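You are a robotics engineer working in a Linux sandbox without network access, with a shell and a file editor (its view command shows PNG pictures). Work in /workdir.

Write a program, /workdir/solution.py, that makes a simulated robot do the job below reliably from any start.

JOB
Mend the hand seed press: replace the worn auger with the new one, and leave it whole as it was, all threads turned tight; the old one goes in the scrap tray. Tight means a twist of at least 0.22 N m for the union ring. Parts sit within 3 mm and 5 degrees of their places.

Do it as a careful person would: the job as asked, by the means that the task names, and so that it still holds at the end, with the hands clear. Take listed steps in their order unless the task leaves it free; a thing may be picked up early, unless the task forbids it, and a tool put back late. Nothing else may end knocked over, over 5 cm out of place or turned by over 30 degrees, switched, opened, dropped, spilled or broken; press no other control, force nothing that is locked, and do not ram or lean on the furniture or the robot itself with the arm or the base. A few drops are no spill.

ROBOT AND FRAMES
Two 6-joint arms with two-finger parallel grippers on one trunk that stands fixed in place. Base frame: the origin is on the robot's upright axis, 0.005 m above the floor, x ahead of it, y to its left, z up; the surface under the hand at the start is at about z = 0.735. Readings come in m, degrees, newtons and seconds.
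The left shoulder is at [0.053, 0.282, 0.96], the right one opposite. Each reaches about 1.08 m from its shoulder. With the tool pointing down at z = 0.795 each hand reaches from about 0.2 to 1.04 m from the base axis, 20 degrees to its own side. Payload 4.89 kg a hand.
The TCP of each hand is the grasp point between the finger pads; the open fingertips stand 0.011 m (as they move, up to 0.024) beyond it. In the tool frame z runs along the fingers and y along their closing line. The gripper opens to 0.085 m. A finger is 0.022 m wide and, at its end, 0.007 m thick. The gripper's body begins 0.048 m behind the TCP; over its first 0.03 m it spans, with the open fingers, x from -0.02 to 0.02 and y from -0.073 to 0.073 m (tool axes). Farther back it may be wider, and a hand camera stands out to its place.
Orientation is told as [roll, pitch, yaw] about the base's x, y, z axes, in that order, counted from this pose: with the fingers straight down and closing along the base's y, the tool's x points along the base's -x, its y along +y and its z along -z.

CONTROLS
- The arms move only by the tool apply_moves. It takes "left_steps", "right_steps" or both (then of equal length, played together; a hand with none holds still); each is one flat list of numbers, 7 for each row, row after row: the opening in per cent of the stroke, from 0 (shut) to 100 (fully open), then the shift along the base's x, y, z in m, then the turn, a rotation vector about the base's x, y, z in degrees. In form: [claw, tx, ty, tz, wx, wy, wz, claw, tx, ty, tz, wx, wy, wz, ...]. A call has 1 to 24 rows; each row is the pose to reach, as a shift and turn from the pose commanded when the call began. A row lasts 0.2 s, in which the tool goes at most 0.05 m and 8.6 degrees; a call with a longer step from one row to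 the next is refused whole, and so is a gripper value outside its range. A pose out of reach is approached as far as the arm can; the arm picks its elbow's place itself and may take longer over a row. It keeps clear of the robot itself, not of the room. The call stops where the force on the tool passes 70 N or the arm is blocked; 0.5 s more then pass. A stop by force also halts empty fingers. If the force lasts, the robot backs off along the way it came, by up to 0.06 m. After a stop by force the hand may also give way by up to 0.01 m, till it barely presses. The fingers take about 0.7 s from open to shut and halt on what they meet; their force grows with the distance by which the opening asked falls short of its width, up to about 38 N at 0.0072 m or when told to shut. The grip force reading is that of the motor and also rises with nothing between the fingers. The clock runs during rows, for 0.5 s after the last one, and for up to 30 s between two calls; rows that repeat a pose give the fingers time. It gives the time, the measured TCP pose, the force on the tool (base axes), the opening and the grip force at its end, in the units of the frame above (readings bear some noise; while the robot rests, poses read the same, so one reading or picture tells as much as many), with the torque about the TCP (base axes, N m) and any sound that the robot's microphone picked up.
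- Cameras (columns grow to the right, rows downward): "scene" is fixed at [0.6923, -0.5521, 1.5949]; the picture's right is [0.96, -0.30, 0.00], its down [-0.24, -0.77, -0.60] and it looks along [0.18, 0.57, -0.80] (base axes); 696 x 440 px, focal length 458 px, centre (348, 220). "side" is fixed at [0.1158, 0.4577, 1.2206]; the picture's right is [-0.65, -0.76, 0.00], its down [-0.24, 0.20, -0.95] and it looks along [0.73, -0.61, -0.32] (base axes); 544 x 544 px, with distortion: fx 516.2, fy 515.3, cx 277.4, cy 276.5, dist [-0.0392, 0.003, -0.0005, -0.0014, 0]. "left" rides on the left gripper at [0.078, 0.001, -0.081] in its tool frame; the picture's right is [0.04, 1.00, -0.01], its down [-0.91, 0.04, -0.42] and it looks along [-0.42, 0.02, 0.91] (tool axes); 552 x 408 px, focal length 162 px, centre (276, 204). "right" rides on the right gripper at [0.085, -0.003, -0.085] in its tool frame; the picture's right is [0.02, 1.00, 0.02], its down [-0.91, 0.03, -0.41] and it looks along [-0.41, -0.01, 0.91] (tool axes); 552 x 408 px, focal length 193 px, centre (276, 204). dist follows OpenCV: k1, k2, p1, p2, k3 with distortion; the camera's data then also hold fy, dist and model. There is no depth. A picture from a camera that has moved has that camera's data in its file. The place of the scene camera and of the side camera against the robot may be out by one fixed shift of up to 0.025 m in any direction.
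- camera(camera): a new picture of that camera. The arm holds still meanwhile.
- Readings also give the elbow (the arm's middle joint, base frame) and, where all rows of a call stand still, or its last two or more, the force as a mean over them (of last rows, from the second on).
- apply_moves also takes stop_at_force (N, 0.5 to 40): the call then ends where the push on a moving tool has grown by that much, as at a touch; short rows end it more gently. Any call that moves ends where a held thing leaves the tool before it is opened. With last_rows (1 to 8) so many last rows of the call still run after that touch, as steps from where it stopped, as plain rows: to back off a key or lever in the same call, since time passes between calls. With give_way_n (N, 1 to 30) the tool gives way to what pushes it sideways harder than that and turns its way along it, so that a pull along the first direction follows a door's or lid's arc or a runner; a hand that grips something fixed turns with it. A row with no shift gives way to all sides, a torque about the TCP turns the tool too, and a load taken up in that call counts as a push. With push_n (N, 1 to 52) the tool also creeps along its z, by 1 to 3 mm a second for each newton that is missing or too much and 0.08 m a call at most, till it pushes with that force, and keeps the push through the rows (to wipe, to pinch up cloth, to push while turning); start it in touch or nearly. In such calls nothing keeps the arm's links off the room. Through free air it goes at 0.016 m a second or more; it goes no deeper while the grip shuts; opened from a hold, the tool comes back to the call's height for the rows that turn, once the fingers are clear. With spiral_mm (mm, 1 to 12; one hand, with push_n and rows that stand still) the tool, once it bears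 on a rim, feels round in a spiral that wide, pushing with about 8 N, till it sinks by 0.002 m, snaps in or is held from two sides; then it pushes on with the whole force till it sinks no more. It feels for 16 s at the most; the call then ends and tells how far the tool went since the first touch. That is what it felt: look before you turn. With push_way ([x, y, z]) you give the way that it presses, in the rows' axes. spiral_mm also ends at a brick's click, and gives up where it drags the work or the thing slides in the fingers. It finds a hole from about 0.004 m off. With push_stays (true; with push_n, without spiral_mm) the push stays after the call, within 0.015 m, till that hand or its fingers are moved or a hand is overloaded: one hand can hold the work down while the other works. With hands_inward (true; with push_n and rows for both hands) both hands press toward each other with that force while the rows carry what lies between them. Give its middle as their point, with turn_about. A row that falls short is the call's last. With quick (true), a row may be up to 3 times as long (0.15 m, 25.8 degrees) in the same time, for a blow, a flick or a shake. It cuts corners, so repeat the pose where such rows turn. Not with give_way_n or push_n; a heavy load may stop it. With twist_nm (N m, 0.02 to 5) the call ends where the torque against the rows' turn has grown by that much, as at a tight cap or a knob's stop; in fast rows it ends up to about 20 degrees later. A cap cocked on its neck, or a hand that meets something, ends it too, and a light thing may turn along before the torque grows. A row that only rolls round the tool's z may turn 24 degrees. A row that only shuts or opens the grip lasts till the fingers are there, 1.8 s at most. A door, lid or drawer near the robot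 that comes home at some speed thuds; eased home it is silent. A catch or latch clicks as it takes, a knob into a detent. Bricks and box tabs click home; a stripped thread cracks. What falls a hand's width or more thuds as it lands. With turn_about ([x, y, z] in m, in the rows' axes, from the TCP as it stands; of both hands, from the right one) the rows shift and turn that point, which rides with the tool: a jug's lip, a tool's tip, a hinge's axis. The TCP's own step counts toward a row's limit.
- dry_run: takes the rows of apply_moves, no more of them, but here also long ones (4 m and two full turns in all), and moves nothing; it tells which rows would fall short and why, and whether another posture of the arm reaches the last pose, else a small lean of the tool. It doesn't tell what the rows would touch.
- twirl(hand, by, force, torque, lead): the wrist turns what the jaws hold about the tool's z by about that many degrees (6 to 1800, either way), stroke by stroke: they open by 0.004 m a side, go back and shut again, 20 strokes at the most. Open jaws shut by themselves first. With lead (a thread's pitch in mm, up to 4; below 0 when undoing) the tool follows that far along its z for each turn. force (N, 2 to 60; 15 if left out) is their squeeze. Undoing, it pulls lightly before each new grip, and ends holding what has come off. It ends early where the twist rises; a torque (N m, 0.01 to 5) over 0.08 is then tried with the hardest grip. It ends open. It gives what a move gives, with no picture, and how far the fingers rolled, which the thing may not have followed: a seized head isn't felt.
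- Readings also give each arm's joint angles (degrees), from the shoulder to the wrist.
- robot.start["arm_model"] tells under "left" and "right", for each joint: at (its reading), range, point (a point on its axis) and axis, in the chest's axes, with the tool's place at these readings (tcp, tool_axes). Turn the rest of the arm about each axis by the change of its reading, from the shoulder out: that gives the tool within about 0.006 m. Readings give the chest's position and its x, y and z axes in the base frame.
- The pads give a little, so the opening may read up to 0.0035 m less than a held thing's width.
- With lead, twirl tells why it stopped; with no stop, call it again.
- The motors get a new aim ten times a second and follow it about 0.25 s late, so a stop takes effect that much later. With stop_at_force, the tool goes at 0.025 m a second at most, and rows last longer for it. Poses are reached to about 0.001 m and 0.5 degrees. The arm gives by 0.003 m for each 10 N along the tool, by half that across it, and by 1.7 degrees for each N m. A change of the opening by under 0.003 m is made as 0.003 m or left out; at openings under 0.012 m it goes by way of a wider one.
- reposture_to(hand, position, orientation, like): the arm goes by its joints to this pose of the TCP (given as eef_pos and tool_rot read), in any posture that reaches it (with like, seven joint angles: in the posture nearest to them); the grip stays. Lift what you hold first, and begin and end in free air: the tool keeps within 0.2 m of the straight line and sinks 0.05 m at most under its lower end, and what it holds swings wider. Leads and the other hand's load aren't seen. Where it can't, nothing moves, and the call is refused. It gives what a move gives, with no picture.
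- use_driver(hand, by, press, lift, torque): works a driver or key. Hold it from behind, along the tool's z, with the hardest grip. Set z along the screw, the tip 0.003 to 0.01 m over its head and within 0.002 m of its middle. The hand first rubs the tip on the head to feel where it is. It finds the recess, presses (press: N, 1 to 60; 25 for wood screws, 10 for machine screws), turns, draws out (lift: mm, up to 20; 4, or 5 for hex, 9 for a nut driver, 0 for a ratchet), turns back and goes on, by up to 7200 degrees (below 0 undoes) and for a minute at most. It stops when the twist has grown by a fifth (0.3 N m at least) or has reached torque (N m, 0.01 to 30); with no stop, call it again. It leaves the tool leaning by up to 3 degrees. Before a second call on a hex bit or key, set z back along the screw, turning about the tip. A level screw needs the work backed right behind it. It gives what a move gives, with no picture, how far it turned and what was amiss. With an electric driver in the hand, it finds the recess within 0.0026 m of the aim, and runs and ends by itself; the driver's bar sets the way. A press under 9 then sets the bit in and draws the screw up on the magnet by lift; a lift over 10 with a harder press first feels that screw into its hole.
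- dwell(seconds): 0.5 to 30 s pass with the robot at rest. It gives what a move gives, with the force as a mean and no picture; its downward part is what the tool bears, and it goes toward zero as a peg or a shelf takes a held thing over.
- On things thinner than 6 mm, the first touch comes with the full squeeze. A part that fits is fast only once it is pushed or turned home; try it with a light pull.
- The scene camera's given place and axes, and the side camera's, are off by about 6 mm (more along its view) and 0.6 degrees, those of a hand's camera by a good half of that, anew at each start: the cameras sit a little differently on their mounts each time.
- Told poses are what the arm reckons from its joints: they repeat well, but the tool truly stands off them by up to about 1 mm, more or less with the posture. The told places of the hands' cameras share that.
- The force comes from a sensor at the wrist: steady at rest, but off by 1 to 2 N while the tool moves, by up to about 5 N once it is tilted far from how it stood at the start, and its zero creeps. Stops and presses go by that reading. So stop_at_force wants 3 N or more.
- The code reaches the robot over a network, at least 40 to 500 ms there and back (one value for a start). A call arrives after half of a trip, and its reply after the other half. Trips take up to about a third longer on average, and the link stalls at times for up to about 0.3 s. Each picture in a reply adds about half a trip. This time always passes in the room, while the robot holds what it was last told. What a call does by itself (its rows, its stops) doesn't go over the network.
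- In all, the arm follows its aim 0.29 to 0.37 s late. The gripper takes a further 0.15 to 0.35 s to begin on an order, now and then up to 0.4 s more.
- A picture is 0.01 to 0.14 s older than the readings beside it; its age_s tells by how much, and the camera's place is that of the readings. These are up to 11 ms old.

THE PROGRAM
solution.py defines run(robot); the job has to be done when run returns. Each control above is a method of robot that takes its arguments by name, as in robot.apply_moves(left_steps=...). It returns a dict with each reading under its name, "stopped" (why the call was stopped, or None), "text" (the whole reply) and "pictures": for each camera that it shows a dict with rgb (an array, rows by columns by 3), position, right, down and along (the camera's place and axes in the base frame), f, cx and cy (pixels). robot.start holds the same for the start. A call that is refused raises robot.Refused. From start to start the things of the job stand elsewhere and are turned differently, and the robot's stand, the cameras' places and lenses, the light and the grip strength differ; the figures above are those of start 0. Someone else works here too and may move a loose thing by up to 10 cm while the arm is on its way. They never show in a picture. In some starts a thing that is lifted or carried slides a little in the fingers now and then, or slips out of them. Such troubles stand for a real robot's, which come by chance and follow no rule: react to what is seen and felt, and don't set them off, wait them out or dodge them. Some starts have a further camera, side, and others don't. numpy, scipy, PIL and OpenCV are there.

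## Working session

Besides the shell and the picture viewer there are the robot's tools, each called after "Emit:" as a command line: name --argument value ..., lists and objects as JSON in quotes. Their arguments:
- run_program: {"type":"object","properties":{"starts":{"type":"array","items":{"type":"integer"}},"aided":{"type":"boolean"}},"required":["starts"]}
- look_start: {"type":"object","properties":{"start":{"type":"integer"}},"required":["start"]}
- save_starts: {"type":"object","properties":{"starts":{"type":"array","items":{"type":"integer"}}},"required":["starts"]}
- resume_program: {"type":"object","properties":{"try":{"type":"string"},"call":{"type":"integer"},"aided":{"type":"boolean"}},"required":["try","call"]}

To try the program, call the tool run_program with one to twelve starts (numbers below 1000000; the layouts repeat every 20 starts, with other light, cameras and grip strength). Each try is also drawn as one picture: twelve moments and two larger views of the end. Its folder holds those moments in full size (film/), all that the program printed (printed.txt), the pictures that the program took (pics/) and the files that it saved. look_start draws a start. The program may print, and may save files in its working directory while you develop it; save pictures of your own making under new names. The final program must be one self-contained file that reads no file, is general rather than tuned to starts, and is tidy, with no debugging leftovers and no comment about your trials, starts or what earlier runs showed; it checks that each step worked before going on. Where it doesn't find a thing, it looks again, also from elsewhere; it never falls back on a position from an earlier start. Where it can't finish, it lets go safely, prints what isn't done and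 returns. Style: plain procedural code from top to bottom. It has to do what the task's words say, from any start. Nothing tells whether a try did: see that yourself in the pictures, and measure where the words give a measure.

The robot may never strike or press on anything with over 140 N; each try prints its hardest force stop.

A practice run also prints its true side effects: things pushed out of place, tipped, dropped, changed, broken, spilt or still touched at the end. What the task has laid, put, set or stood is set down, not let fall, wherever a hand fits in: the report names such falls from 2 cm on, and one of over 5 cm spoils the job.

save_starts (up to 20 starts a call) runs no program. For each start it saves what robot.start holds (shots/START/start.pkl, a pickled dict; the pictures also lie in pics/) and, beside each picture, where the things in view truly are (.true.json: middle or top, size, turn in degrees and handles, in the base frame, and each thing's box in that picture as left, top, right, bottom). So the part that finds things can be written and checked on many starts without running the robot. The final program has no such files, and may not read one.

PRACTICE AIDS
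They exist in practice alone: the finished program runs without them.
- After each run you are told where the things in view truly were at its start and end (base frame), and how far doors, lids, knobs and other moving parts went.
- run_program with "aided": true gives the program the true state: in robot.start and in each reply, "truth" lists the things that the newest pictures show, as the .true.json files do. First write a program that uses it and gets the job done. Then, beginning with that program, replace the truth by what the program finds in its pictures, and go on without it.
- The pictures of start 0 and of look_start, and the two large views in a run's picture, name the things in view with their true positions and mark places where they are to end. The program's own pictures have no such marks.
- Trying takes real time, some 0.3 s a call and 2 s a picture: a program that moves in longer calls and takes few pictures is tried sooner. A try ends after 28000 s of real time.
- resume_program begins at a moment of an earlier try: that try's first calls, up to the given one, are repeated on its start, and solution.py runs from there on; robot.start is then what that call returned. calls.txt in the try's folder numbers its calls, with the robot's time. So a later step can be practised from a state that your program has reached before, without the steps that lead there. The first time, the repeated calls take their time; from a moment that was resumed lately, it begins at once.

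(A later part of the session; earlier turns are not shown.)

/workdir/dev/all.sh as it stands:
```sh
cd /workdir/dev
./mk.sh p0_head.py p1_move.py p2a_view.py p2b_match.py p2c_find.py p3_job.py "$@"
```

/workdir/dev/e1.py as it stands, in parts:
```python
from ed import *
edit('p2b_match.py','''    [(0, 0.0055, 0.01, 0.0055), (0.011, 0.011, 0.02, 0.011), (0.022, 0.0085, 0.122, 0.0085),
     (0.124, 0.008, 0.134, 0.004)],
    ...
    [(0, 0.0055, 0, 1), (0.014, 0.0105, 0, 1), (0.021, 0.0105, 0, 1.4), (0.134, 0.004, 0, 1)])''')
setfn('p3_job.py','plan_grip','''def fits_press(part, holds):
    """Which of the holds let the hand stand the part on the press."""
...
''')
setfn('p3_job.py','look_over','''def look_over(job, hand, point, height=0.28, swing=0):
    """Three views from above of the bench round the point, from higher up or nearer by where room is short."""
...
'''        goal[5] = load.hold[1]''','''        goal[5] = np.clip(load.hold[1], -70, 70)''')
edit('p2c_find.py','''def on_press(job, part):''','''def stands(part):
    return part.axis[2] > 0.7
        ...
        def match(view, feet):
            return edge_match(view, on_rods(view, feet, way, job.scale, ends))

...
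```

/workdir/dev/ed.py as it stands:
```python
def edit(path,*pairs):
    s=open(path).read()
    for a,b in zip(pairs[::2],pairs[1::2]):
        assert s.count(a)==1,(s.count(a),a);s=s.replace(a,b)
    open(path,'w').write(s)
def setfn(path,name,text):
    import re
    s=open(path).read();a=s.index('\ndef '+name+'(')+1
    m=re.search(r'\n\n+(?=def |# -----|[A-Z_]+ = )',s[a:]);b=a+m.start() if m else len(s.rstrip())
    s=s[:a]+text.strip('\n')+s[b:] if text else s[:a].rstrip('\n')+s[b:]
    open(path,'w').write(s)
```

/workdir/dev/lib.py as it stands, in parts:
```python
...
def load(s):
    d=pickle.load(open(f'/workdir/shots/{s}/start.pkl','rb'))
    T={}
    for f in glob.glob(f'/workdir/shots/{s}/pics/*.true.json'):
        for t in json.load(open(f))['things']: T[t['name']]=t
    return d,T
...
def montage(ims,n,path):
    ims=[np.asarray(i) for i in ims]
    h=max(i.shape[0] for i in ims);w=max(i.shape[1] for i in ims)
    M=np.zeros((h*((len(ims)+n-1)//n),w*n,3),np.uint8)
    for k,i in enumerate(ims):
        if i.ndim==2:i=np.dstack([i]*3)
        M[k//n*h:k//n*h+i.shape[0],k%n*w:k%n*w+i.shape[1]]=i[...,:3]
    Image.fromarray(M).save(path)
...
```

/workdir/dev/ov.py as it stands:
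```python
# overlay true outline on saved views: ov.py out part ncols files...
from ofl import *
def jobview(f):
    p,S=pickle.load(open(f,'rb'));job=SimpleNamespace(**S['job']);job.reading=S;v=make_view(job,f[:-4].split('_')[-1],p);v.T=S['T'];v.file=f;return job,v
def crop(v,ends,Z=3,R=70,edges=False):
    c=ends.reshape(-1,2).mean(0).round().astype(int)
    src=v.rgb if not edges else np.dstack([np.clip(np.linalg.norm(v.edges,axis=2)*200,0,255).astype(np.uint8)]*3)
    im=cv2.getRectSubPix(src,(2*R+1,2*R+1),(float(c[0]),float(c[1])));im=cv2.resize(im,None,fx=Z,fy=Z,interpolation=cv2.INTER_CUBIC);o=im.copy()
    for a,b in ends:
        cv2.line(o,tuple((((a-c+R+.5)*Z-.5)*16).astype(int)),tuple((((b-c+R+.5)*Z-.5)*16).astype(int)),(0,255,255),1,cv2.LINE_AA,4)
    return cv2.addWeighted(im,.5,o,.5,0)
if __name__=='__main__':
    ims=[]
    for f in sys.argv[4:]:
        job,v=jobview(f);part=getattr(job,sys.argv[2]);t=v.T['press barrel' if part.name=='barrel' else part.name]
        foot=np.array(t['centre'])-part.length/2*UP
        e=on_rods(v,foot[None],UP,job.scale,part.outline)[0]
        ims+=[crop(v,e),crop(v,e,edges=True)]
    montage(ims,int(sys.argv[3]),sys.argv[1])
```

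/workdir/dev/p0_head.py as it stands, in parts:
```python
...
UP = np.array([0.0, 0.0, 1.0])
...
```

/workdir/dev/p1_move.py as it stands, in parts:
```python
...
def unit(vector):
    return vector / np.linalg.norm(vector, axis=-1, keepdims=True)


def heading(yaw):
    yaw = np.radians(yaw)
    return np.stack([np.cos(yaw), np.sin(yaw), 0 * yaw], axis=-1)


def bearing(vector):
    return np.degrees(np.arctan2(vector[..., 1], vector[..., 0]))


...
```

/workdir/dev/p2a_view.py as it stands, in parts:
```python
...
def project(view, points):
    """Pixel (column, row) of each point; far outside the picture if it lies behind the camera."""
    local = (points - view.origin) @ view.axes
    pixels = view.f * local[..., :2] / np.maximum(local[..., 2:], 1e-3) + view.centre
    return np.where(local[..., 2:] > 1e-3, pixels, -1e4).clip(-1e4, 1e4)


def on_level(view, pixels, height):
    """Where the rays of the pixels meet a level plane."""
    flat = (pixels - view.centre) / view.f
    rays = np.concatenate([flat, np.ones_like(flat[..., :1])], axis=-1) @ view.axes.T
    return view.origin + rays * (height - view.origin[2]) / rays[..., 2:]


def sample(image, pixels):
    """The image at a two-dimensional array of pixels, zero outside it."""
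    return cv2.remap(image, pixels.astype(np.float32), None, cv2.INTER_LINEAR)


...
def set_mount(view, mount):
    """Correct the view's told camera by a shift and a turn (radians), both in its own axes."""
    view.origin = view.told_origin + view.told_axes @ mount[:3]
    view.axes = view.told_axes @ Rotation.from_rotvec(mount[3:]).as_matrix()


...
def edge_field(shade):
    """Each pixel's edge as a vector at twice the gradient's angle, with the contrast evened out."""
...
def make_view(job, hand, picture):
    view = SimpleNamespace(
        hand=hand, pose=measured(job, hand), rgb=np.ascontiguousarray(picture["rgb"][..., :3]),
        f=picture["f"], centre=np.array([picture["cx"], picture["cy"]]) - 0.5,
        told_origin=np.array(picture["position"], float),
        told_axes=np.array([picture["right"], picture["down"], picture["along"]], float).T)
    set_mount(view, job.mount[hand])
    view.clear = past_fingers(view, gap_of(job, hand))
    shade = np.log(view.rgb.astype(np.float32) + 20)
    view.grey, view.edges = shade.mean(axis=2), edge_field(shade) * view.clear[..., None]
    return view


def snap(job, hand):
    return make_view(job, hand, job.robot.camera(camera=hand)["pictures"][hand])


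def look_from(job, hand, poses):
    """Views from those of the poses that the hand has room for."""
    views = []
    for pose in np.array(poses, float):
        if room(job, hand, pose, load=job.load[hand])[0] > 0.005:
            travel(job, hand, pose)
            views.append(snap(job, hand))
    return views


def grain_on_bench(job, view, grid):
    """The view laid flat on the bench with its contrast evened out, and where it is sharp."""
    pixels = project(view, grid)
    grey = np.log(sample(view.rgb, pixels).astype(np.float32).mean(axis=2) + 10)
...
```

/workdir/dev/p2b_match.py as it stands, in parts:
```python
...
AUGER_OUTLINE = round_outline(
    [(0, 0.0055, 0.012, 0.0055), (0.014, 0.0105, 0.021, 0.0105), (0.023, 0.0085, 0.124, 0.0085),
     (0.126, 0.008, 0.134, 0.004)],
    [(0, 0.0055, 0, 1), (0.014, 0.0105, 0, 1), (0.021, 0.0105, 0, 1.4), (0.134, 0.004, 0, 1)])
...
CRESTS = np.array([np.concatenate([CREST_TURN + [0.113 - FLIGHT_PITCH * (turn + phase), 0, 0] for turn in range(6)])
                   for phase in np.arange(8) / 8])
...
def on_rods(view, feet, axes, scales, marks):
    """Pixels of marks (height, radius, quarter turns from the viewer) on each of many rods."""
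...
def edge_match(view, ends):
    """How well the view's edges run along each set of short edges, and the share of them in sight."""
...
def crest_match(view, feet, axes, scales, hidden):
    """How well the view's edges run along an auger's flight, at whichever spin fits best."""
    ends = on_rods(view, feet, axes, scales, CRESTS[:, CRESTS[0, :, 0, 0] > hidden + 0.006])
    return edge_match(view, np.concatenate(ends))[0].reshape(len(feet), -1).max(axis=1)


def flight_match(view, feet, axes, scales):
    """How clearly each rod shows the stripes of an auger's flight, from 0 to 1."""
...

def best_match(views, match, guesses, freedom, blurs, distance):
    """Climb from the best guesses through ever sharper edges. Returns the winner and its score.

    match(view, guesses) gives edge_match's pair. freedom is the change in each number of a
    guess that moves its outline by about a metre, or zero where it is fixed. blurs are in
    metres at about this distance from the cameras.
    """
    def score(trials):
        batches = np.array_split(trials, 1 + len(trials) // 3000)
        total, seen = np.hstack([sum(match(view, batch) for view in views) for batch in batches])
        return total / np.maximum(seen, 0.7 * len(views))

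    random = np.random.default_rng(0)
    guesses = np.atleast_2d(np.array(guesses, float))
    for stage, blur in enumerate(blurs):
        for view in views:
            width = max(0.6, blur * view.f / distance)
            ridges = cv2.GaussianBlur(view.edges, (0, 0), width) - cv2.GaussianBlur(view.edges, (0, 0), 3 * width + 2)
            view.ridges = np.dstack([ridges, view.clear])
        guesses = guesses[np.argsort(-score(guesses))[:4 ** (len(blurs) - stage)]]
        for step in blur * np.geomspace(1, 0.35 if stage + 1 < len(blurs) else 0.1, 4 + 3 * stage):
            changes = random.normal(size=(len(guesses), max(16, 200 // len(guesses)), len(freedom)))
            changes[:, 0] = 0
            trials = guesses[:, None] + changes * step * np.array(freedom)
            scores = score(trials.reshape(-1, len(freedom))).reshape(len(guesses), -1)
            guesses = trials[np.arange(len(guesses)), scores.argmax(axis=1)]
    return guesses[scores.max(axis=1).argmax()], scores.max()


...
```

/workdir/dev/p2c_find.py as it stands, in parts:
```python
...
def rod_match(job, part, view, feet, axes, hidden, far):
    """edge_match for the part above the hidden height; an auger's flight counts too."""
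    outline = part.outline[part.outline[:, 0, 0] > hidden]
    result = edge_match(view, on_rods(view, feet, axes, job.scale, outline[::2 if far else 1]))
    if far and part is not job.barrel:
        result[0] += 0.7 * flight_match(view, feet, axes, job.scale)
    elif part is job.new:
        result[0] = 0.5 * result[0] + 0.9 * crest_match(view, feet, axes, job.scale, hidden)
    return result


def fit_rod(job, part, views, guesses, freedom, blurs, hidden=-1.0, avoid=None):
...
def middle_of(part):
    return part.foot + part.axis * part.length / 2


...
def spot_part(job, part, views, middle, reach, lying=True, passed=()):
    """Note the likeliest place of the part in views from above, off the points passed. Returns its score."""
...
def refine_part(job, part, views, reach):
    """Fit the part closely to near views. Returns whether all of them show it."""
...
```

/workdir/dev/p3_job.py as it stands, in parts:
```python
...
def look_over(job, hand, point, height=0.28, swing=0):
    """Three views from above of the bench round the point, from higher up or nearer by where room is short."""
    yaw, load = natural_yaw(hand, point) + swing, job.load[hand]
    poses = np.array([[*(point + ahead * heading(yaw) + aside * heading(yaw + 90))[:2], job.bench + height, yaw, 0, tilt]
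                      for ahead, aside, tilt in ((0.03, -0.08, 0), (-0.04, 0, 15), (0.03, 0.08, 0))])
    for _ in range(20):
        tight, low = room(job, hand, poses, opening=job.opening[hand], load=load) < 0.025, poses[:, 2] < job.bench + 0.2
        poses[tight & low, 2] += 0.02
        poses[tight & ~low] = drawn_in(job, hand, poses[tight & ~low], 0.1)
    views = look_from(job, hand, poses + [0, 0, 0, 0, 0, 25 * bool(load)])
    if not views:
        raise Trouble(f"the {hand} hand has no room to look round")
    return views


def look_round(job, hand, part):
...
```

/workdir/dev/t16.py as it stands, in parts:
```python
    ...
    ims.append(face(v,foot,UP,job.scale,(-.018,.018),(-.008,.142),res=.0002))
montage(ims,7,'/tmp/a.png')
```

```bash
cd /workdir && cat > dev/lg.sh <<'E'
# lg.sh run_start from_pattern count : compact log
sed -n "/$2/,\$p" /workdir/runs/$1/log.txt | grep -E "^[^0-9]|grip/feel|set_down/feel|stopped|out of reach" | sed -e 's/np.float64//g' -e 's/array//g' -e 's/\([0-9]\.[0-9][0-9][0-9][0-9]\)[0-9]*/\1/g' -e 's/ M \[[^]]*\]//' -e 's/  */ /g' -e 's/stopped in row/row/' -e 's/(\(left\|right\) hand)//' | cut -c1-${4:-170} | head -${3:-30}
E
sh dev/lg.sh 020_start0 DROP 38; echo; sh dev/lg.sh 020_start5 DROP 18
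```

```text
DROP ('new auger', 'travel', 1)
 INHAND CHANGED 318.1 new auger [ 78.3 -72.3 250.9] tilt 90 yaw -176.0 tool [ 0.7871 0.232 0.9675 -6.5 0. 50.3 ] gap 0.0633
 MOVED 318.1 auger holder [0.77, 0.288, 0.76] [0.77, 0.297, 0.76] -53.0 -50.0 0
Trouble: the new auger slipped out of the fingers
# plan_grip [] left (([ 0.0859, 50. , 0.006 ]), (0.0999), (0.0575))
# refine_part [0.12] new auger [-127.3 111. 70.6] tilt 0.2/90
# spot_part [0.25 0.43] new auger [2.6 2.5 4.5] tilt 90.1/90
# refine_part [0.13] new auger [2.6 2.5 4.5] tilt 90.1/90
# spot_part [0.26 0.36] new auger [-96.2 -40.8 -3. ] tilt 89.9/90
# refine_part [0.17] new auger [-96.2 -40.8 -3. ] tilt 89.9/90
# spot_part [0.24 0.36] new auger [-213.9 -184.7 5.1] tilt 90.1/90
# refine_part [0.27] new auger [-184.4 -192.8 -9.2] tilt 90.1/90
# refine_part [0.26] new auger [-155.6 -192.3 -9.1] tilt 89.6/90
# plan_grip [] left (([ 0.082, -63. , 0.012]), (-174.9), (0.0395))
198 422.8 l grip/feel/play [0.7404, -0.0464, 0.7684] [-5.5, -26.5, 3.9] F [-0.5, 0.0, 1.2] g 0.0392 0.0 row 23 : TOUCH t
Trouble: the new auger has something in its way
# spot_part [0.3 0.45] new auger [-182.8 -189.6 3.4] tilt 90.0/90
# refine_part [0.31] new auger [-156. -191.6 -10.3] tilt 89.9/90
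# plan_grip [] left (([ 0.102, -63. , 0.012]), (-164.9), (0.0395))
216 457.1 l grip/feel/play [0.7166, -0.0397, 0.7722] [-17.1, -25.7, 9.5] F [-0.1, 0.3, 1.1] g 0.04 0.0 row 20 : TOUCH t
Trouble: the new auger has something in its way
# refine_part [0.22] new auger [-140.5 -190.2 -2.2] tilt 89.8/90
# plan_grip [] left (([ 0.082, -50. , 0.012]), (-179.9), (0.0395))
228 486.1 l grip/feel/play [0.7534, -0.0465, 0.7657] [0.0, -40.1, 0.4] F [-0.2, 0.3, 1.5] g 0.0395 0.1 row 24 : TOUCH t
Trouble: the new auger has something in its way
236 511.3 r set_down/feel/play [0.6126, 0.0906, 0.7917] [0.1, -50.0, 89.7] F [1.3, 0.4, -3.9] g 0.0339 36.5 row 23 : TOUCH 
# spot_part [0.29 0.47] new auger [ 8.7 -38.1 -1.3] tilt 90.2/90
# refine_part [0.22] new auger [ 8.2 -34.6 2.5] tilt 90.0/90
# plan_grip [] right (([ 0.082, 50. , 0.012]), (15.0999), (0.0395))
254 548.8 r grip/feel/play [0.9266, 0.0858, 0.7653] [19.6, 38.6, -74.2] F [0.6, -0.7, -0.5] g 0.0395 0.0
255 550.1 r grip/feel/play [0.9268, 0.0859, 0.7653] [19.5, 38.6, -74.3] F [0.5, -0.6, -0.1] g 0.0395 0.0 row 3 : TOUCH t
 INHAND first 557.5 new auger [10.4 0.5 71.4] tilt 61 yaw 166.0 tool [ 0.9262 0.0845 0.8563 -86.6122 15.11 -39.9392] gap 0.0232
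# is_reversed [0.21 0.18] True
# check_hold [0.2] new auger hold [ -24.8 -214.5 16.6] err [30.3 -6.8 24.2] 59
 INHAND CHANGED 565.7 new auger [-18.6 0. 73. ] tilt 63 yaw -152.0 tool [ 0.6359 -0.3794 0.8727 -45.1776 0.1624 -74.3008] gap 0.0232
263 571.8 r set_down/feel/play [0.636, -0.3792, 0.7645] [-0.4, 74.7, -45.5] F [0.4, 0.4, -4.7] g 0.0232 37.4 row 19 : TOUCH 
 INHAND CHANGED 571.8 new auger [ 3.7 0. 72.4] tilt 87 yaw -137.0 tool [ 0.636 -0.3792 0.7645 -45.1142 -0.1055 -74.7004] gap 0.0232
Trouble: the new auger needs another grip to be held upright

DROP ('new auger', 'take', 17)
 INHAND CHANGED 363.4 new auger [224.7 81.6 1. ] tilt 90 yaw -12.0 tool [ 0.7272 0.1728 0.9302 -9.8236 0.0645 49.8 ] gap 0.0632
 INHAND CHANGED 365.4 new auger [249.2 82.7 -28.4] tilt 90 yaw 168.0 tool [ 0.7277 0.1732 0.9299 -9.8236 0.0645 49.8 ] gap 0.0
Trouble: the new auger slipped out of the fingers
# plan_grip [] left (([ 0.0833, 50. , 0.006 ]), (-9.9000), (0.0565))
# refine_part [0.11] new auger [ 170. -113.8 67.6] tilt 0.3/90
# spot_part [0.24 0.39] new auger [13.6 28.9 -4.2] tilt 89.9/90
# refine_part [0.23] new auger [ 3.5 -0.2 1.2] tilt 90.0/90
# refine_part [0.18] new auger [ 3.5 -0.2 1.2] tilt 90.0/90
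# spot_part [0.28 0.35] new auger [ 0.4 -0.5 -1.7] tilt 90.1/90
# refine_part [0.17] new auger [ 0.4 -0.5 -1.7] tilt 90.1/90
# spot_part [0.25 0.33] new auger [ 192.6 -240.6 -15.9] tilt 90.0/90
# refine_part [0.25] new auger [ 201.3 -258.4 -7. ] tilt 90.2/90
# plan_grip [] left (([ 0.112, 90. , 0.012]), (-4.9000), (0.0385))
217 461.1 l grip/feel/play [0.8073, 0.0264, 0.7736] [-4.9, 0.0, -3.6] F [-1.0, 0.9, 4.3] g 0.0383 0.0
218 462.3 l grip/feel/play [0.8074, 0.0266, 0.7737] [-5.0, 0.1, -3.6] F [-1.8, 0.1, 2.5] g 0.0381 0.0 row 3 : TOUCH th
Trouble: the new auger has something in its way
# spot_part [0.27 0.44] new auger [ 170.2 -389.7 -5.7] tilt 89.7/90
```

```bash
cd /workdir/dev && cat > ly.py <<'E'
# collect view groups (triples) of look_over with a lying auger
from ov import *
def groups(pat):
    G=[]
    for run in sorted(glob.glob('/workdir/runs/'+pat)):
        L=open(run+'/log.txt').read().split('\n');cur=[]
        for l in L:
            m=re.match(r'\d+ \S+ PIC (\d+) (\S+) (\S+)',l)
            if m: cur=cur+[f'{run}/x{int(m[1]):03d}_{m[2]}_{m[3]}.pkl'] if m[2]=='look_over' else []
            m=re.match(r'# (spot|refine)_part \[.*?\] (new|worn) auger',l)
            if m and cur: G.append((m[1],m[2],cur[-3:]));cur=[]
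    return G
def truth_rod(job,v,pn):
    part=getattr(job,pn);t=v.T[part.name];tl=np.radians(t['tilt']);a=heading(t['yaw'])*np.sin(tl)+UP*np.cos(tl)
    return part,np.array(t['centre']),a
if __name__=='__main__':
    ims=[];seen=set()
    for kind,pn,fs in groups(sys.argv[1]):
        if pn!=sys.argv[2] or kind!=sys.argv[3]:continue
        job,v=jobview(fs[-1]);part,c,a=truth_rod(job,v,pn)
        key=(fs[0].split('/')[-2],tuple(c.round(2)))
        if key in seen or a[2]>.7 or (kind=='refine' and np.linalg.norm(middle_of(part)-c)>.05):continue
        seen.add(key)
        for f in fs[:2]:
            job,v=jobview(f);e=project(v,np.array([[c-a*.075,c-a*.067],[c+a*.067,c+a*.075]]))
            im=crop(v,e,Z=2,R=75);cv2.putText(im,f.split('/')[-2][4:]+f.split('/')[-1][:4],(3,12),0,.4,(0,255,255));ims.append(im)
    montage(ims[:20],5 if len(ims)>16 else 4,'/tmp/a.png')
E
python ly.py '020_*' new refine
```

```text
(no output)
```

View /tmp/a.png

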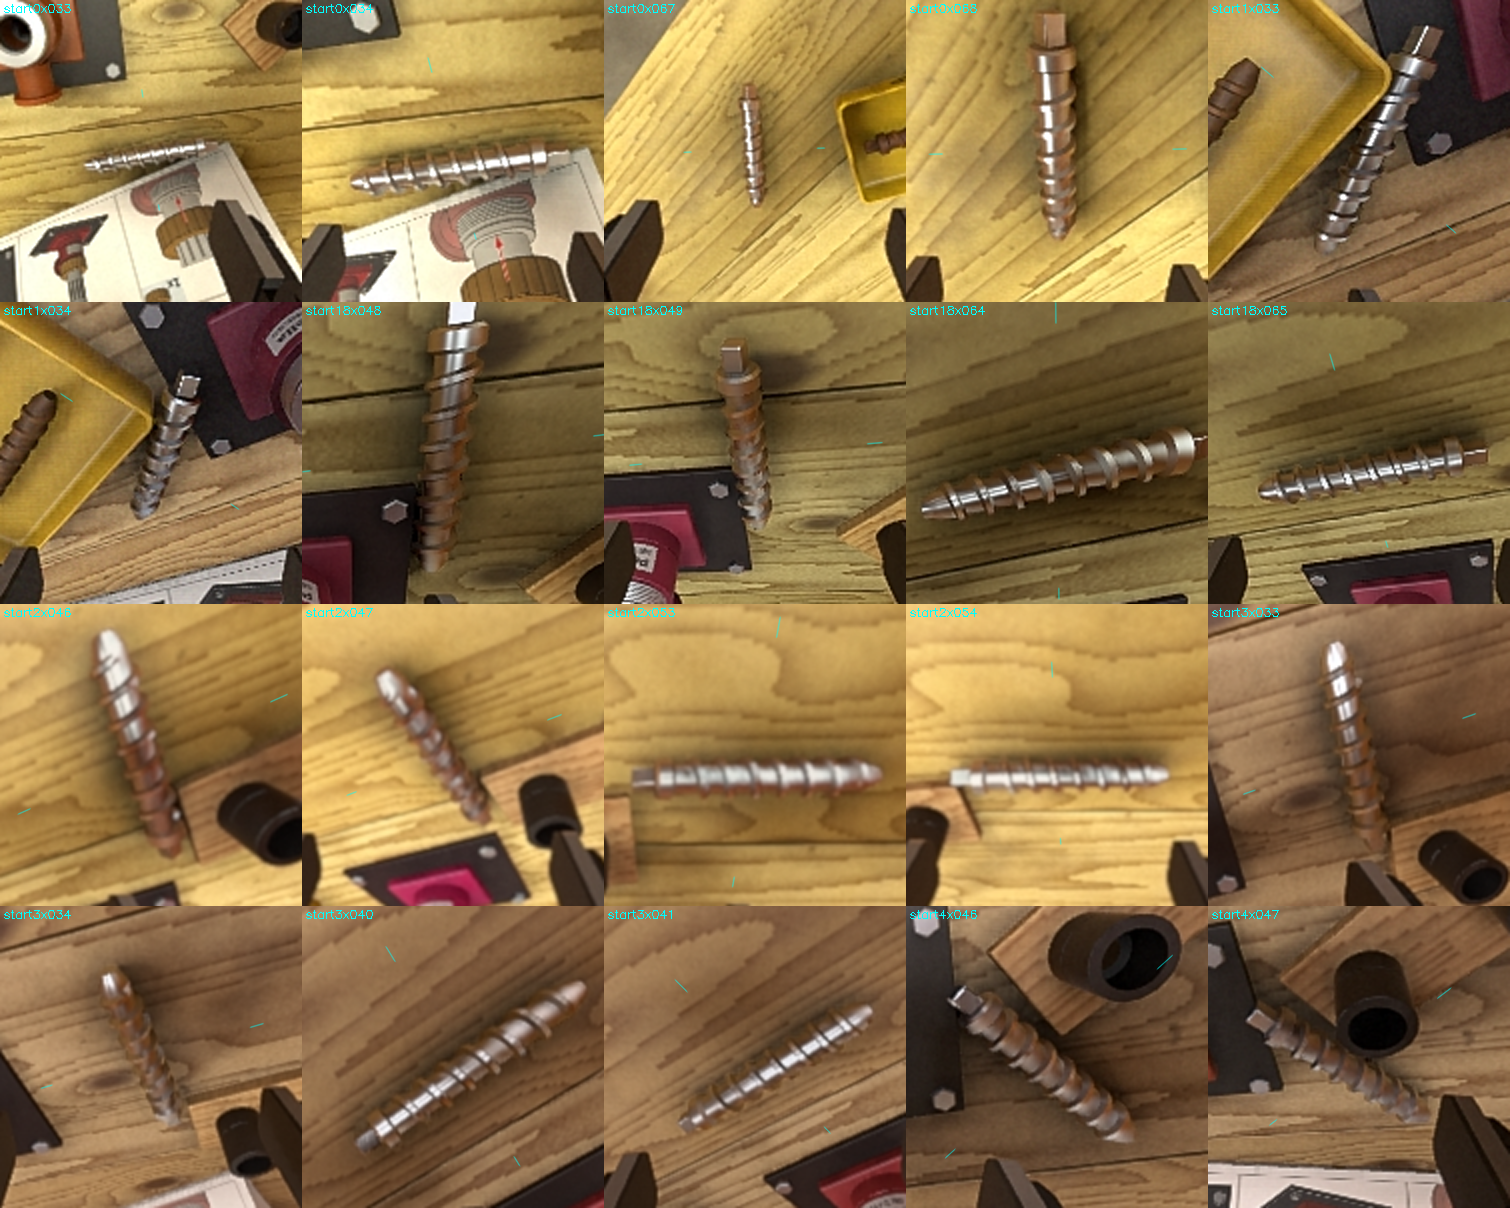

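```bash
cd /workdir/dev && sed -i "s/a=heading(t\['yaw'\])/a=heading(t['yaw']+90)/" ly.py && cat > t18.py <<'E'
from ly import *
def ridges(v,blur,distance):
    width=max(.6,blur*v.f/distance);r=cv2.GaussianBlur(v.edges,(0,0),width)-cv2.GaussianBlur(v.edges,(0,0),3*width+2);v.ridges=np.dstack([r,v.clear])
seen=set();ims=[]
for kind,pn,fs in groups('020_*'):
    if pn!='new' or kind!='refine':continue
    job,v=jobview(fs[-1]);part,c,a=truth_rod(job,v,pn)
    key=(fs[0].split('/')[-2],tuple(c.round(2)))
    if key in seen or a[2]>.7 or np.linalg.norm(middle_of(part)-c)>.05:continue
    seen.add(key);V=[jobview(f)[1] for f in fs]
    for v in V: ridges(v,.001,np.linalg.norm(v.origin-c))
    o=[];
    for w in(1,-1):
        foot=(c-w*a*part.length/2)[None];ax=(w*a)[None]
        o.append(np.array([[edge_match(v,on_rods(v,foot,ax,job.scale,part.outline))[0,0],crest_match(v,foot,ax,job.scale,-1)[0],flight_match(v,foot,ax,job.scale)[0]] for v in V]))
    w=int(o[1][:,0].sum()>o[0][:,0].sum())
    print(key[0],fs[0].split('/')[-1][:4],'d',np.round([np.linalg.norm(v.origin-c) for v in V],2),'outl',o[w][:,0].round(2),'crest',o[w][:,1].round(2),'flight',o[w][:,2].round(2))
    if len(ims)<8:
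        v=V[1];s=(1,-1)[w];foot=(c-s*a*part.length/2)[None]
        e=on_rods(v,foot,s*a,job.scale,CRESTS)[0];k=np.argmax(edge_match(v,e)[0])
        ee=np.concatenate([on_rods(v,foot,s*a,job.scale,part.outline)[0],e[k]])
        ims.append(crop(v,ee,Z=3,R=60))
montage(ims,4,'/tmp/a.png')
E
python t18.py
```

```text
020_start0 x033 d [0.36 0.21 0.34] outl [0.04 0.01 0.08] crest [0.01 0.22 0.06] flight [0.24 0.42 0.4 ]
020_start0 x067 d [0.35 0.19 0.37] outl [0.08 0.14 0.04] crest [-0.05  0.13  0.04] flight [0.28 0.38 0.29]
020_start1 x033 d [0.2  0.22 0.2 ] outl [-0.03 -0.07 -0.04] crest [0.1  0.04 0.03] flight [0.3  0.24 0.12]
020_start18 x048 d [0.2  0.21 0.2 ] outl [0.27 0.16 0.17] crest [0.26 0.16 0.19] flight [0.24 0.32 0.25]
020_start18 x064 d [0.2  0.21 0.2 ] outl [0.09 0.09 0.13] crest [0.27 0.16 0.3 ] flight [0.43 0.46 0.26]
020_start2 x046 d [0.21 0.21 0.21] outl [0.17 0.23 0.18] crest [0.28 0.3  0.17] flight [0.38 0.17 0.22]
020_start2 x053 d [0.21 0.22 0.21] outl [0.14 0.1  0.07] crest [0.04 0.08 0.24] flight [0.42 0.32 0.39]
020_start3 x033 d [0.24 0.23 0.21] outl [0.04 0.06 0.15] crest [0.24 0.29 0.2 ] flight [0.38 0.29 0.3 ]
020_start3 x040 d [0.21 0.21 0.21] outl [ 0.09 -0.04  0.11] crest [0.22 0.22 0.24] flight [0.35 0.48 0.3 ]
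020_start4 x046 d [0.24 0.23 0.21] outl [0.23 0.12 0.15] crest [0.22 0.25 0.19] flight [0.43 0.33 0.17]
020_start5 x032 d [0.2  0.2  0.21] outl [0.14 0.13 0.06] crest [0.08 0.07 0.19] flight [0.35 0.34 0.52]
```

View /tmp/a.png

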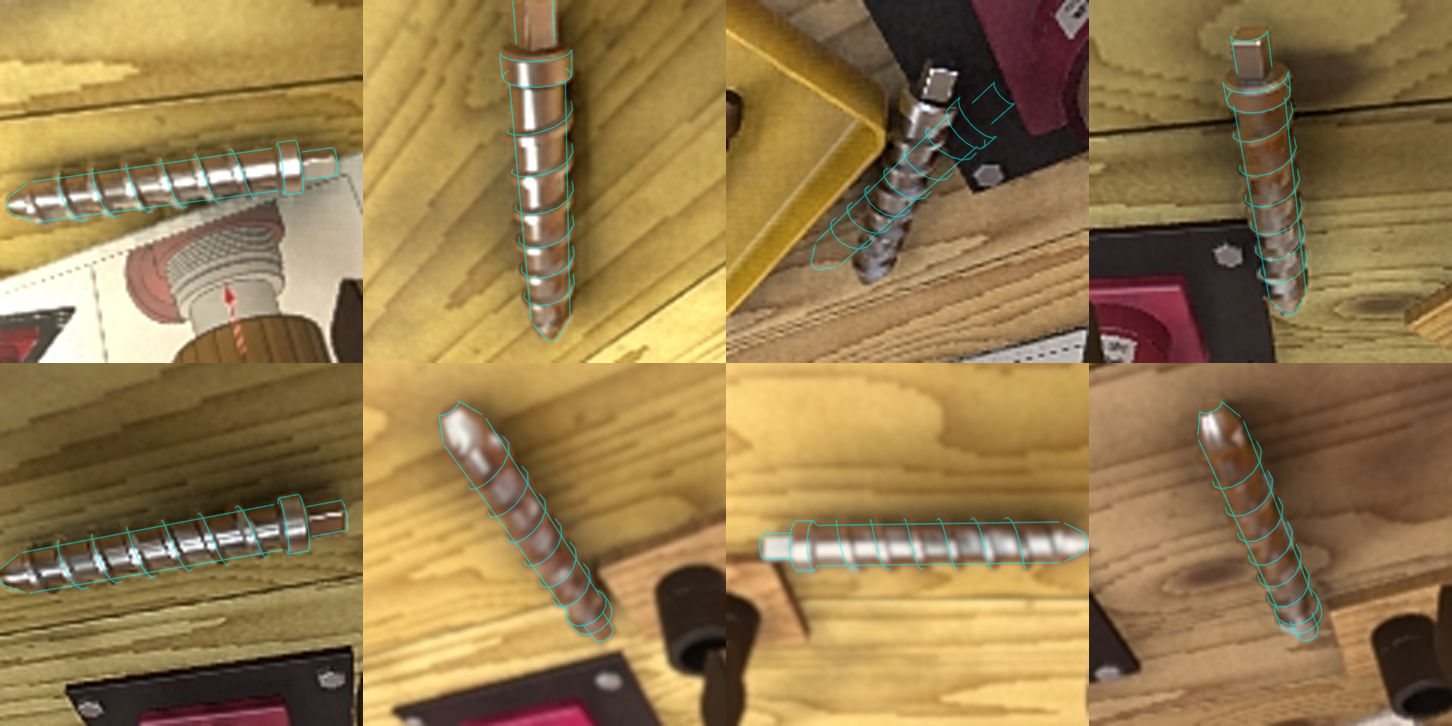

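```bash
cd /workdir/dev && cat > nov.py <<'E'
from ly import *
def survey_of(f,job):
    V=[]
    for g in sorted(glob.glob(f.rsplit('/',1)[0]+'/x*_survey_*.pkl')):
        v=jobview(g)[1];set_mount(v,job.mount[v.hand]);V.append(v)
    return V
def tint(rgb,blur):
    shade=np.log(cv2.GaussianBlur(rgb.astype(np.float32),(0,0),blur)+20)
    return 3*shade-2.4*shade.mean(axis=2,keepdims=True)
def novelty(job,view):
    rows,cols=view.clear.shape
    pix=np.dstack(np.meshgrid(np.arange(cols),np.arange(rows))).astype(float)
    points=on_level(view,pix,job.bench)
    now=tint(view.rgb,1.0);least=np.full((rows,cols),9.)
    for old in job.survey:
        pixels=project(old,points);seen=(sample(old.clear,pixels)>.99)&(view.clear>0)&(unit(old.origin-points)[...,2]>.5)
        if seen.sum()<1000:continue
        before=sample(tint(old.rgb,.5),pixels)
        change=now-before;change-=np.median(change[seen],axis=0)
        least=np.where(seen,np.minimum(least,cv2.GaussianBlur(np.linalg.norm(change,axis=2)*seen,(0,0),1)),least)
    ok=least<9
    return np.where(ok,least/np.median(least[ok]),0)
if __name__=='__main__':
    seen=set();ims=[]
    for kind,pn,fs in groups('020_*'):
        if pn!='new' or kind!=sys.argv[1]:continue
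        job,v=jobview(fs[0]);part,c,a=truth_rod(job,v,pn)
        key=(fs[0].split('/')[-2])
        if key in seen or a[2]>.7 or (kind=='refine' and np.linalg.norm(middle_of(part)-c)>.05):continue
        seen.add(key);job.survey=survey_of(fs[0],job);n=novelty(job,v)
        e=project(v,c[None,None]);ims.append(crop(v,e[:0].reshape(0,2,2) if 0 else np.array([[e[0,0],e[0,0]]]),Z=1,R=130))
        v.rgb=np.dstack([np.clip(n*25,0,255).astype(np.uint8)]*3);ims.append(crop(v,np.array([[e[0,0],e[0,0]]]),Z=1,R=130))
    montage(ims,6,'/tmp/a.png')
E
python nov.py refine
```

```text
(no output)
```

View /tmp/a.png

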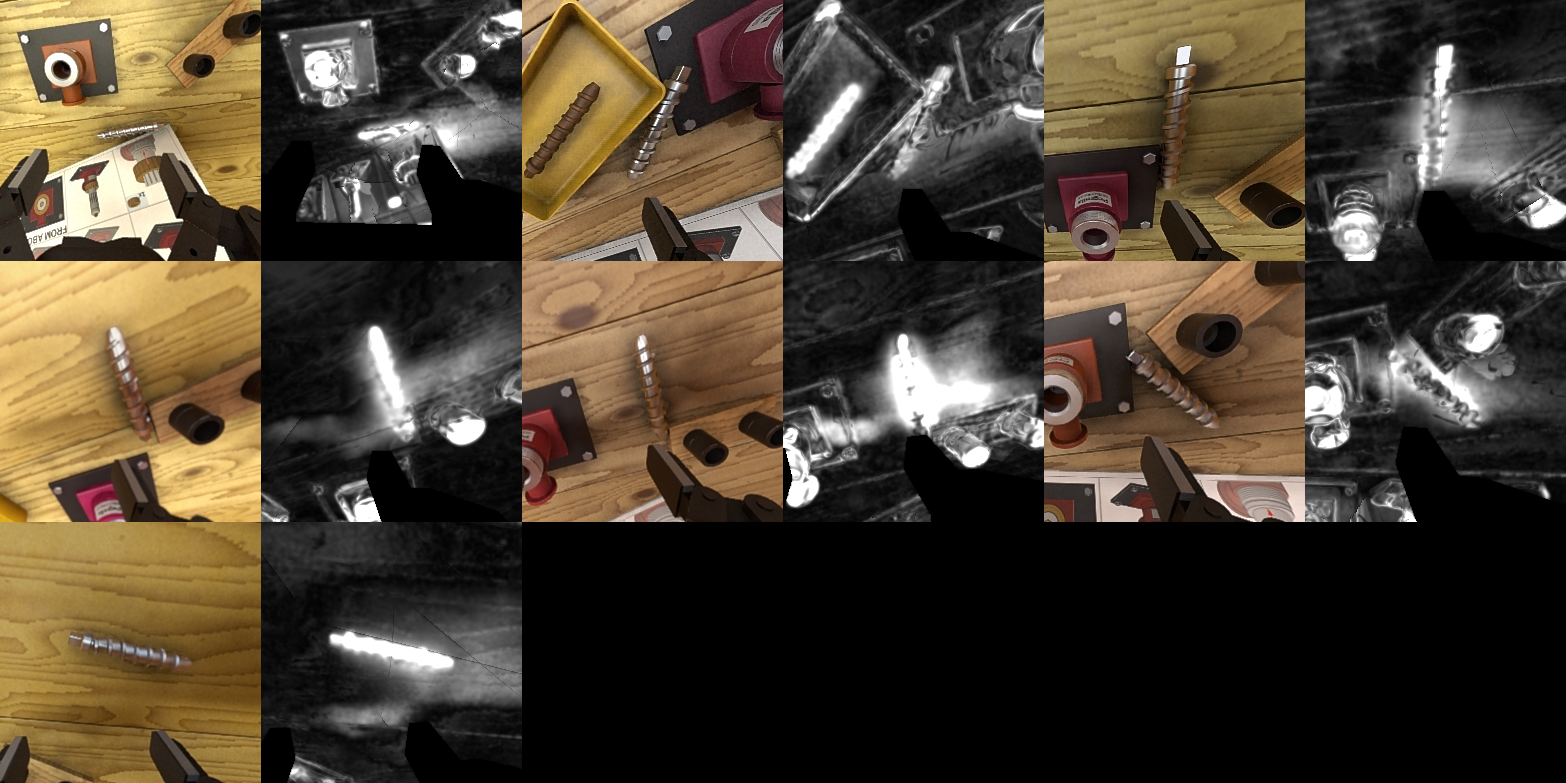

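```bash
cd /workdir/dev && cat > e2.py <<'E'
from ed import *
edit('p2a_view.py','''    view.grey, view.edges = shade.mean(axis=2), edge_field(shade) * view.clear[..., None]
    return view
''','''    view.grey, view.edges = shade.mean(axis=2), edge_field(shade) * view.clear[..., None]
    view.tint = cv2.GaussianBlur(shade - 0.8 * view.grey[..., None], (0, 0), 0.7)
    return view


def mark_changes(job, view):
    """Give the view a map, from 0 to 1, of how unlike all the first pictures of the bench it is."""
    points = on_level(view, np.dstack(np.indices(view.clear.shape)[::-1]), job.bench)
    least = np.full(view.clear.shape, np.inf)
    for first in job.survey:
        pixels = project(first, points)
        both = (sample(first.clear, pixels) * view.clear > 0.99) & (unit(first.origin - points)[..., 2] > 0.45)
        if both.sum() > 1000:
            change = view.tint - sample(first.tint, pixels)
            change = np.linalg.norm(change - np.median(change[both], axis=0), axis=2) * both
            least[both] = np.minimum(least, cv2.GaussianBlur(change, (0, 0), 0.8))[both]
    known = np.isfinite(least)
    view.change = np.zeros_like(view.clear)
    if known.any():
        view.change[known] = least[known] / (least[known] + 3 * np.median(least[known]) + 0.03)
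''','''        told_origin=np.array(picture["position"], float),''','''        told_origin=np.array(picture["position"], float), change=None,''')
edit('p2b_match.py','''def best_match(''','''def change_match(view, feet, axes, length, width):
    """How much more the view has changed on each rod than round it."""
    along = np.linspace(0.03, 0.97, 14) * length
    within = [(height, width / 4, quarters) for height in along for quarters in (-1, 1)]
    beside = [(height, width / 2 + 0.008, quarters) for height in along[1::2] for quarters in (-1, 1)]
    past = [(height, 0, 0) for height in (-0.014, -0.007, length + 0.007, length + 0.014)]
    within, beside, past = (sample(view.change, on_rods(view, feet, axes, 1, np.array(marks))).mean(axis=1)
                            for marks in (within, beside, past))
    return within - 0.5 * beside - 0.25 * past


def best_match(''')
edit('p2c_find.py','''crest_match(view, feet, axes, job.scale, hidden)
    return result''','''crest_match(view, feet, axes, job.scale, hidden)
    if view.change is not None:
        result[0] += change_match(view, feet, axes, part.length, part.width)
    return result''')
edit('p3_job.py','''has no room to look round")
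''','''has no room to look round")
    for view in views:
        mark_changes(job, view)
''')
E
python e2.py; cat > t19.py <<'E'
from nov import *
import ofl
_bm=ofl.best_match;SC=[]
def bm(*a):
    r=_bm(*a);SC.append(r);return r
ofl.best_match=bm
seen={};k=0
for kind,pn,fs in groups('020_*')+groups('018_start[24]'):
    if kind!=sys.argv[1]:continue
    job,v=jobview(fs[-1]);part,c,a=truth_rod(job,v,pn)
    near=np.linalg.norm(middle_of(part)-c)<.05
    key=(fs[0].split('/')[-2],tuple(c.round(2)),near if kind=='refine' else 0,tuple(middle_of(part).round(1)) if kind=='refine' and not near else 0)
    if key in seen:continue
    seen[key]=1;k+=1
    if k%2!=int(sys.argv[2]):continue
    job.survey=survey_of(fs[0],job);V=[jobview(f)[1] for f in fs];part.outline=AUGER_OUTLINE
    t0=time.time()
    for v in V:mark_changes(job,v)
    if kind=='spot':
        mid=part.lost_at;spot_part(job,part,V,mid,.3);s=[x[1] for x in SC[-2:]];e=middle_of(part)-c;ch=np.mean([change_match(v,part.foot[None],part.axis[None],part.length,part.width)[0] for v in V])
        spot_part(job,part,V,mid,.3,passed=list(c+np.outer(np.linspace(-.09,.09,11),a)));s2=[x[1] for x in SC[-2:]]
        print(key[0],fs[0].split('/')[-1][:4],pn,np.round(s,2),'ch %.2f'%ch,(e*1000).round(),'dist %.2f'%np.linalg.norm((c-mid)[:2]),'false',np.round(s2,2),'%.0fs'%(time.time()-t0))
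    else:
        refine_part(job,part,V,.018);b,s=SC[-1];ax=unit(b[3:]);ft=b[:3]-ax*part.length/2
        ch=[change_match(v,ft[None],ax[None],part.length,part.width)[0] for v in V]
        print(key[0],fs[0].split('/')[-1][:4],pn,'TRUE ' if near else 'false','%.2f'%s,np.round(ch,2),((b[:3]-c)*1000).round(),round(bearing(ax)))
E
export OMP_NUM_THREADS=1; for k in refine spot; do python t19.py $k 0 > /tmp/o0 & python t19.py $k 1 > /tmp/o1; wait; cat /tmp/o0 /tmp/o1 | sort; done
```

```text
018_start2 x026 worn TRUE  0.66 [0.44 0.44 0.46] [-0.  0. -0.] -146
018_start4 x033 worn TRUE  0.73 [0.41 0.48 0.39] [ 1.  0. -1.] -47
020_start0 x033 new TRUE  0.47 [0.31 0.33 0.39] [ 4. -1.  1.] -87
020_start0 x039 new false 0.32 [0.11 0.17 0.18] [-93. -60. -12.] 93
020_start0 x045 new false 0.31 [0.19 0.19 0.13] [-197. -171.   -7.] 179
020_start0 x048 new false 0.33 [ 0.15  0.06 -0.01] [-154. -192.   -9.] -178
020_start0 x057 new false 0.32 [0.12 0.21 0.18] [-135. -170.   -8.] 1
020_start0 x067 new TRUE  0.59 [0.4  0.41 0.45] [2. 2. 1.] 133
020_start0 x073 new false 0.42 [0.25 0.24 0.22] [142.  89.  14.] -120
020_start0 x085 new false 0.33 [ 0.15  0.05 -0.01] [184. 281.  -9.] -179
020_start0 x091 new false 0.32 [0.02 0.07 0.03] [179. 281.  -9.] -179
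020_start1 x033 new TRUE  0.60 [0.32 0.41 0.34] [ 2.  1. -1.] -41
020_start18 x026 worn false 0.47 [0.13 0.17 0.24] [-141.   27.  -10.] -179
020_start18 x035 worn TRUE  0.68 [0.4  0.41 0.43] [ 1. -0. -1.] 87
020_start18 x048 new TRUE  0.66 [0.35 0.37 0.41] [ 0.  0. -1.] 2
020_start18 x064 new TRUE  0.66 [0.25 0.5  0.43] [-0. -0. -1.] -92
020_start18 x084 worn false 0.30 [0.2  0.18 0.15] [-99.  87.   2.] -95
020_start18 x138 worn false 0.26 [0.19 0.11 0.12] [-100.   74.   -3.] -89
020_start2 x026 worn TRUE  0.77 [0.41 0.38 0.43] [1. 0. 0.] 162
020_start2 x046 new TRUE  0.81 [0.4  0.48 0.57] [-0. -0. -1.] -176
020_start2 x053 new TRUE  0.67 [0.4  0.51 0.49] [ 3.  0. -1.] 88
020_start2 x064 worn TRUE  0.86 [0.44 0.46 0.42] [1. 0. 1.] -72
020_start3 x033 new TRUE  0.66 [0.35 0.36 0.44] [0. 1. 1.] 179
020_start3 x040 new TRUE  0.64 [0.29 0.49 0.39] [  2.  -1. -10.] 90
020_start3 x046 new false 0.33 [0.05 0.07 0.05] [145. -89. -10.] 178
020_start3 x049 new false 0.30 [0.12 0.24 0.14] [170. -71. -11.] -4
020_start4 x026 worn TRUE  0.88 [0.46 0.5  0.53] [0. 0. 0.] -10
020_start4 x046 new TRUE  0.52 [0.22 0.35 0.27] [-8. -4. -0.] 41
020_start4 x060 worn TRUE  0.81 [0.48 0.33 0.37] [-0.  0. -0.] 56
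020_start5 x032 new TRUE  0.67 [0.41 0.49 0.5 ] [ 3.  0. -1.] 76
020_start5 x047 new false 0.38 [0.1  0.14 0.14] [ 203. -258.   -8.] -4
020_start5 x053 new false 0.32 [0.02 0.07 0.05] [ 166. -410.   -9.] -3
020_start5 x056 new false 0.28 [0.14 0.2  0.16] [ 173. -391.   -8.] 176
020_start5 x071 new false 0.36 [0.16 0.23 0.15] [ 185. -257.   -9.] -4
020_start5 x077 new false 0.32 [0.13 0.04 0.21] [ 397. -496.   15.] 103
020_start5 x089 new false 0.32 [0.26 0.2  0.16] [ 147. -586.    9.] 35
020_start5 x095 new false 0.35 [0.15 0.08 0.22] [ 201. -258.   -7.] -5
020_start6 x026 worn TRUE  0.76 [0.34 0.49 0.41] [ 1. -1.  1.] 73
020_start6 x052 worn TRUE  0.79 [0.41 0.49 0.34] [ 0. -1.  0.] 90
020_start6 x061 worn TRUE  0.85 [0.35 0.48 0.42] [ 1. -1.  1.] 93
018_start2 x023 worn [0.5 1. ] ch 0.46 [ 0. -0.  1.] dist 0.08 false [0.5  0.57] 10s
018_start4 x019 worn [0.89 0.73] ch 0.31 [0. 0. 1.] dist 0.00 false [0.61 0.73] 11s
018_start4 x030 worn [0.59 0.92] ch 0.41 [ 0.  0. -2.] dist 0.03 false [0.59 0.74] 11s
020_start0 x030 new [0.47 0.82] ch 0.40 [ 2. -1.  4.] dist 0.16 false [0.47 0.64] 12s
020_start0 x070 new [0.45 0.81] ch 0.41 [ 3. -0. -7.] dist 0.04 false [0.45 0.75] 14s
020_start1 x030 new [0.55 0.94] ch 0.39 [-0.  2.  1.] dist 0.13 false [0.55 0.92] 12s
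020_start18 x023 worn [0.72 0.93] ch 0.38 [-1. -0.  0.] dist 0.19 false [0.72 0.74] 11s
020_start18 x045 new [0.63 0.87] ch 0.38 [-0.  0. -4.] dist 0.12 false [0.63 0.72] 12s
020_start2 x023 worn [0.47 0.96] ch 0.40 [0. 1. 3.] dist 0.13 false [0.47 0.77] 11s
020_start2 x043 new [0.55 0.93] ch 0.49 [ 1. -3. -1.] dist 0.10 false [0.55 0.61] 11s
020_start3 x030 new [0.49 0.81] ch 0.38 [0. 3. 2.] dist 0.07 false [0.49 0.6 ] 11s
020_start3 x043 new [0.52 0.78] ch 0.41 [ 4. -1.  1.] dist 0.00 false [0.52 0.8 ] 12s
020_start4 x023 worn [0.66 1.08] ch 0.48 [-0.  0.  1.] dist 0.04 false [0.66 0.77] 11s
020_start4 x043 new [0.5  0.77] ch 0.32 [ -73. -355.    5.] dist 0.08 false [0.5  0.77] 11s
020_start5 x029 new [0.44 0.94] ch 0.52 [-0. -0.  2.] dist 0.20 false [0.44 0.6 ] 11s
020_start6 x023 worn [0.66 0.96] ch 0.39 [ 1. -0.  2.] dist 0.02 false [0.66 0.76] 12s
```

```bash
cd /workdir/dev && cat > t20.py <<'E'
from nov import *
seen={};R={'new':[],'worn':[]}
marks=np.array([(h,.008,q) for h in np.arange(.015,.125,.001) for q in(-.5,-.25,0,.25,.5)])
for kind,pn,fs in groups('020_*')+groups('01[68]_*'):
    if kind!='refine':continue
    p,S=pickle.load(open(fs[-1],'rb'));key=(fs[0].split('/')[-2],pn,tuple(np.round(S['T'][pn+' auger']['centre'],2)))
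    if key in seen:continue
    job,v=jobview(fs[-1]);part,c,a=truth_rod(job,v,pn)
    if np.linalg.norm(middle_of(part)-c)>.02:continue
    seen[key]=1;a=part.axis;o=[]
    for f in fs:
        v=jobview(f)[1];x=np.log(sample(v.rgb,on_rods(v,(c-a*part.length/2)[None],a[None],job.scale,marks))[0]+5.)
        g=x.mean(1);o.append([np.median(x[:,0]-x[:,2]),np.percentile(x[:,0]-x[:,2],10),np.percentile(x[:,0]-x[:,1],10),np.percentile(g,95)-np.median(v.grey[v.clear>0]),np.std(x[:,0]-x[:,2])])
    R[pn].append(np.mean(o,0))
for k,r in R.items():
    r=np.array(r);print(k,len(r));print(np.percentile(r,[0,10,50,90,100],axis=0).round(2))
E
python t20.py
```

```text
new 10
[[ 0.11 -0.09 -0.04  0.11  0.19]
 [ 0.19  0.01  0.    0.27  0.21]
 [ 0.32  0.04  0.03  0.45  0.28]
 [ 0.5   0.13  0.07  0.57  0.3 ]
 [ 0.53  0.13  0.07  0.57  0.32]]
worn 14
[[ 0.75  0.17  0.1  -0.76  0.13]
 [ 0.77  0.55  0.24 -0.74  0.18]
 [ 0.94  0.68  0.36 -0.6   0.26]
 [ 1.05  0.82  0.46 -0.51  0.3 ]
 [ 1.16  0.88  0.48  0.2   0.33]]
```

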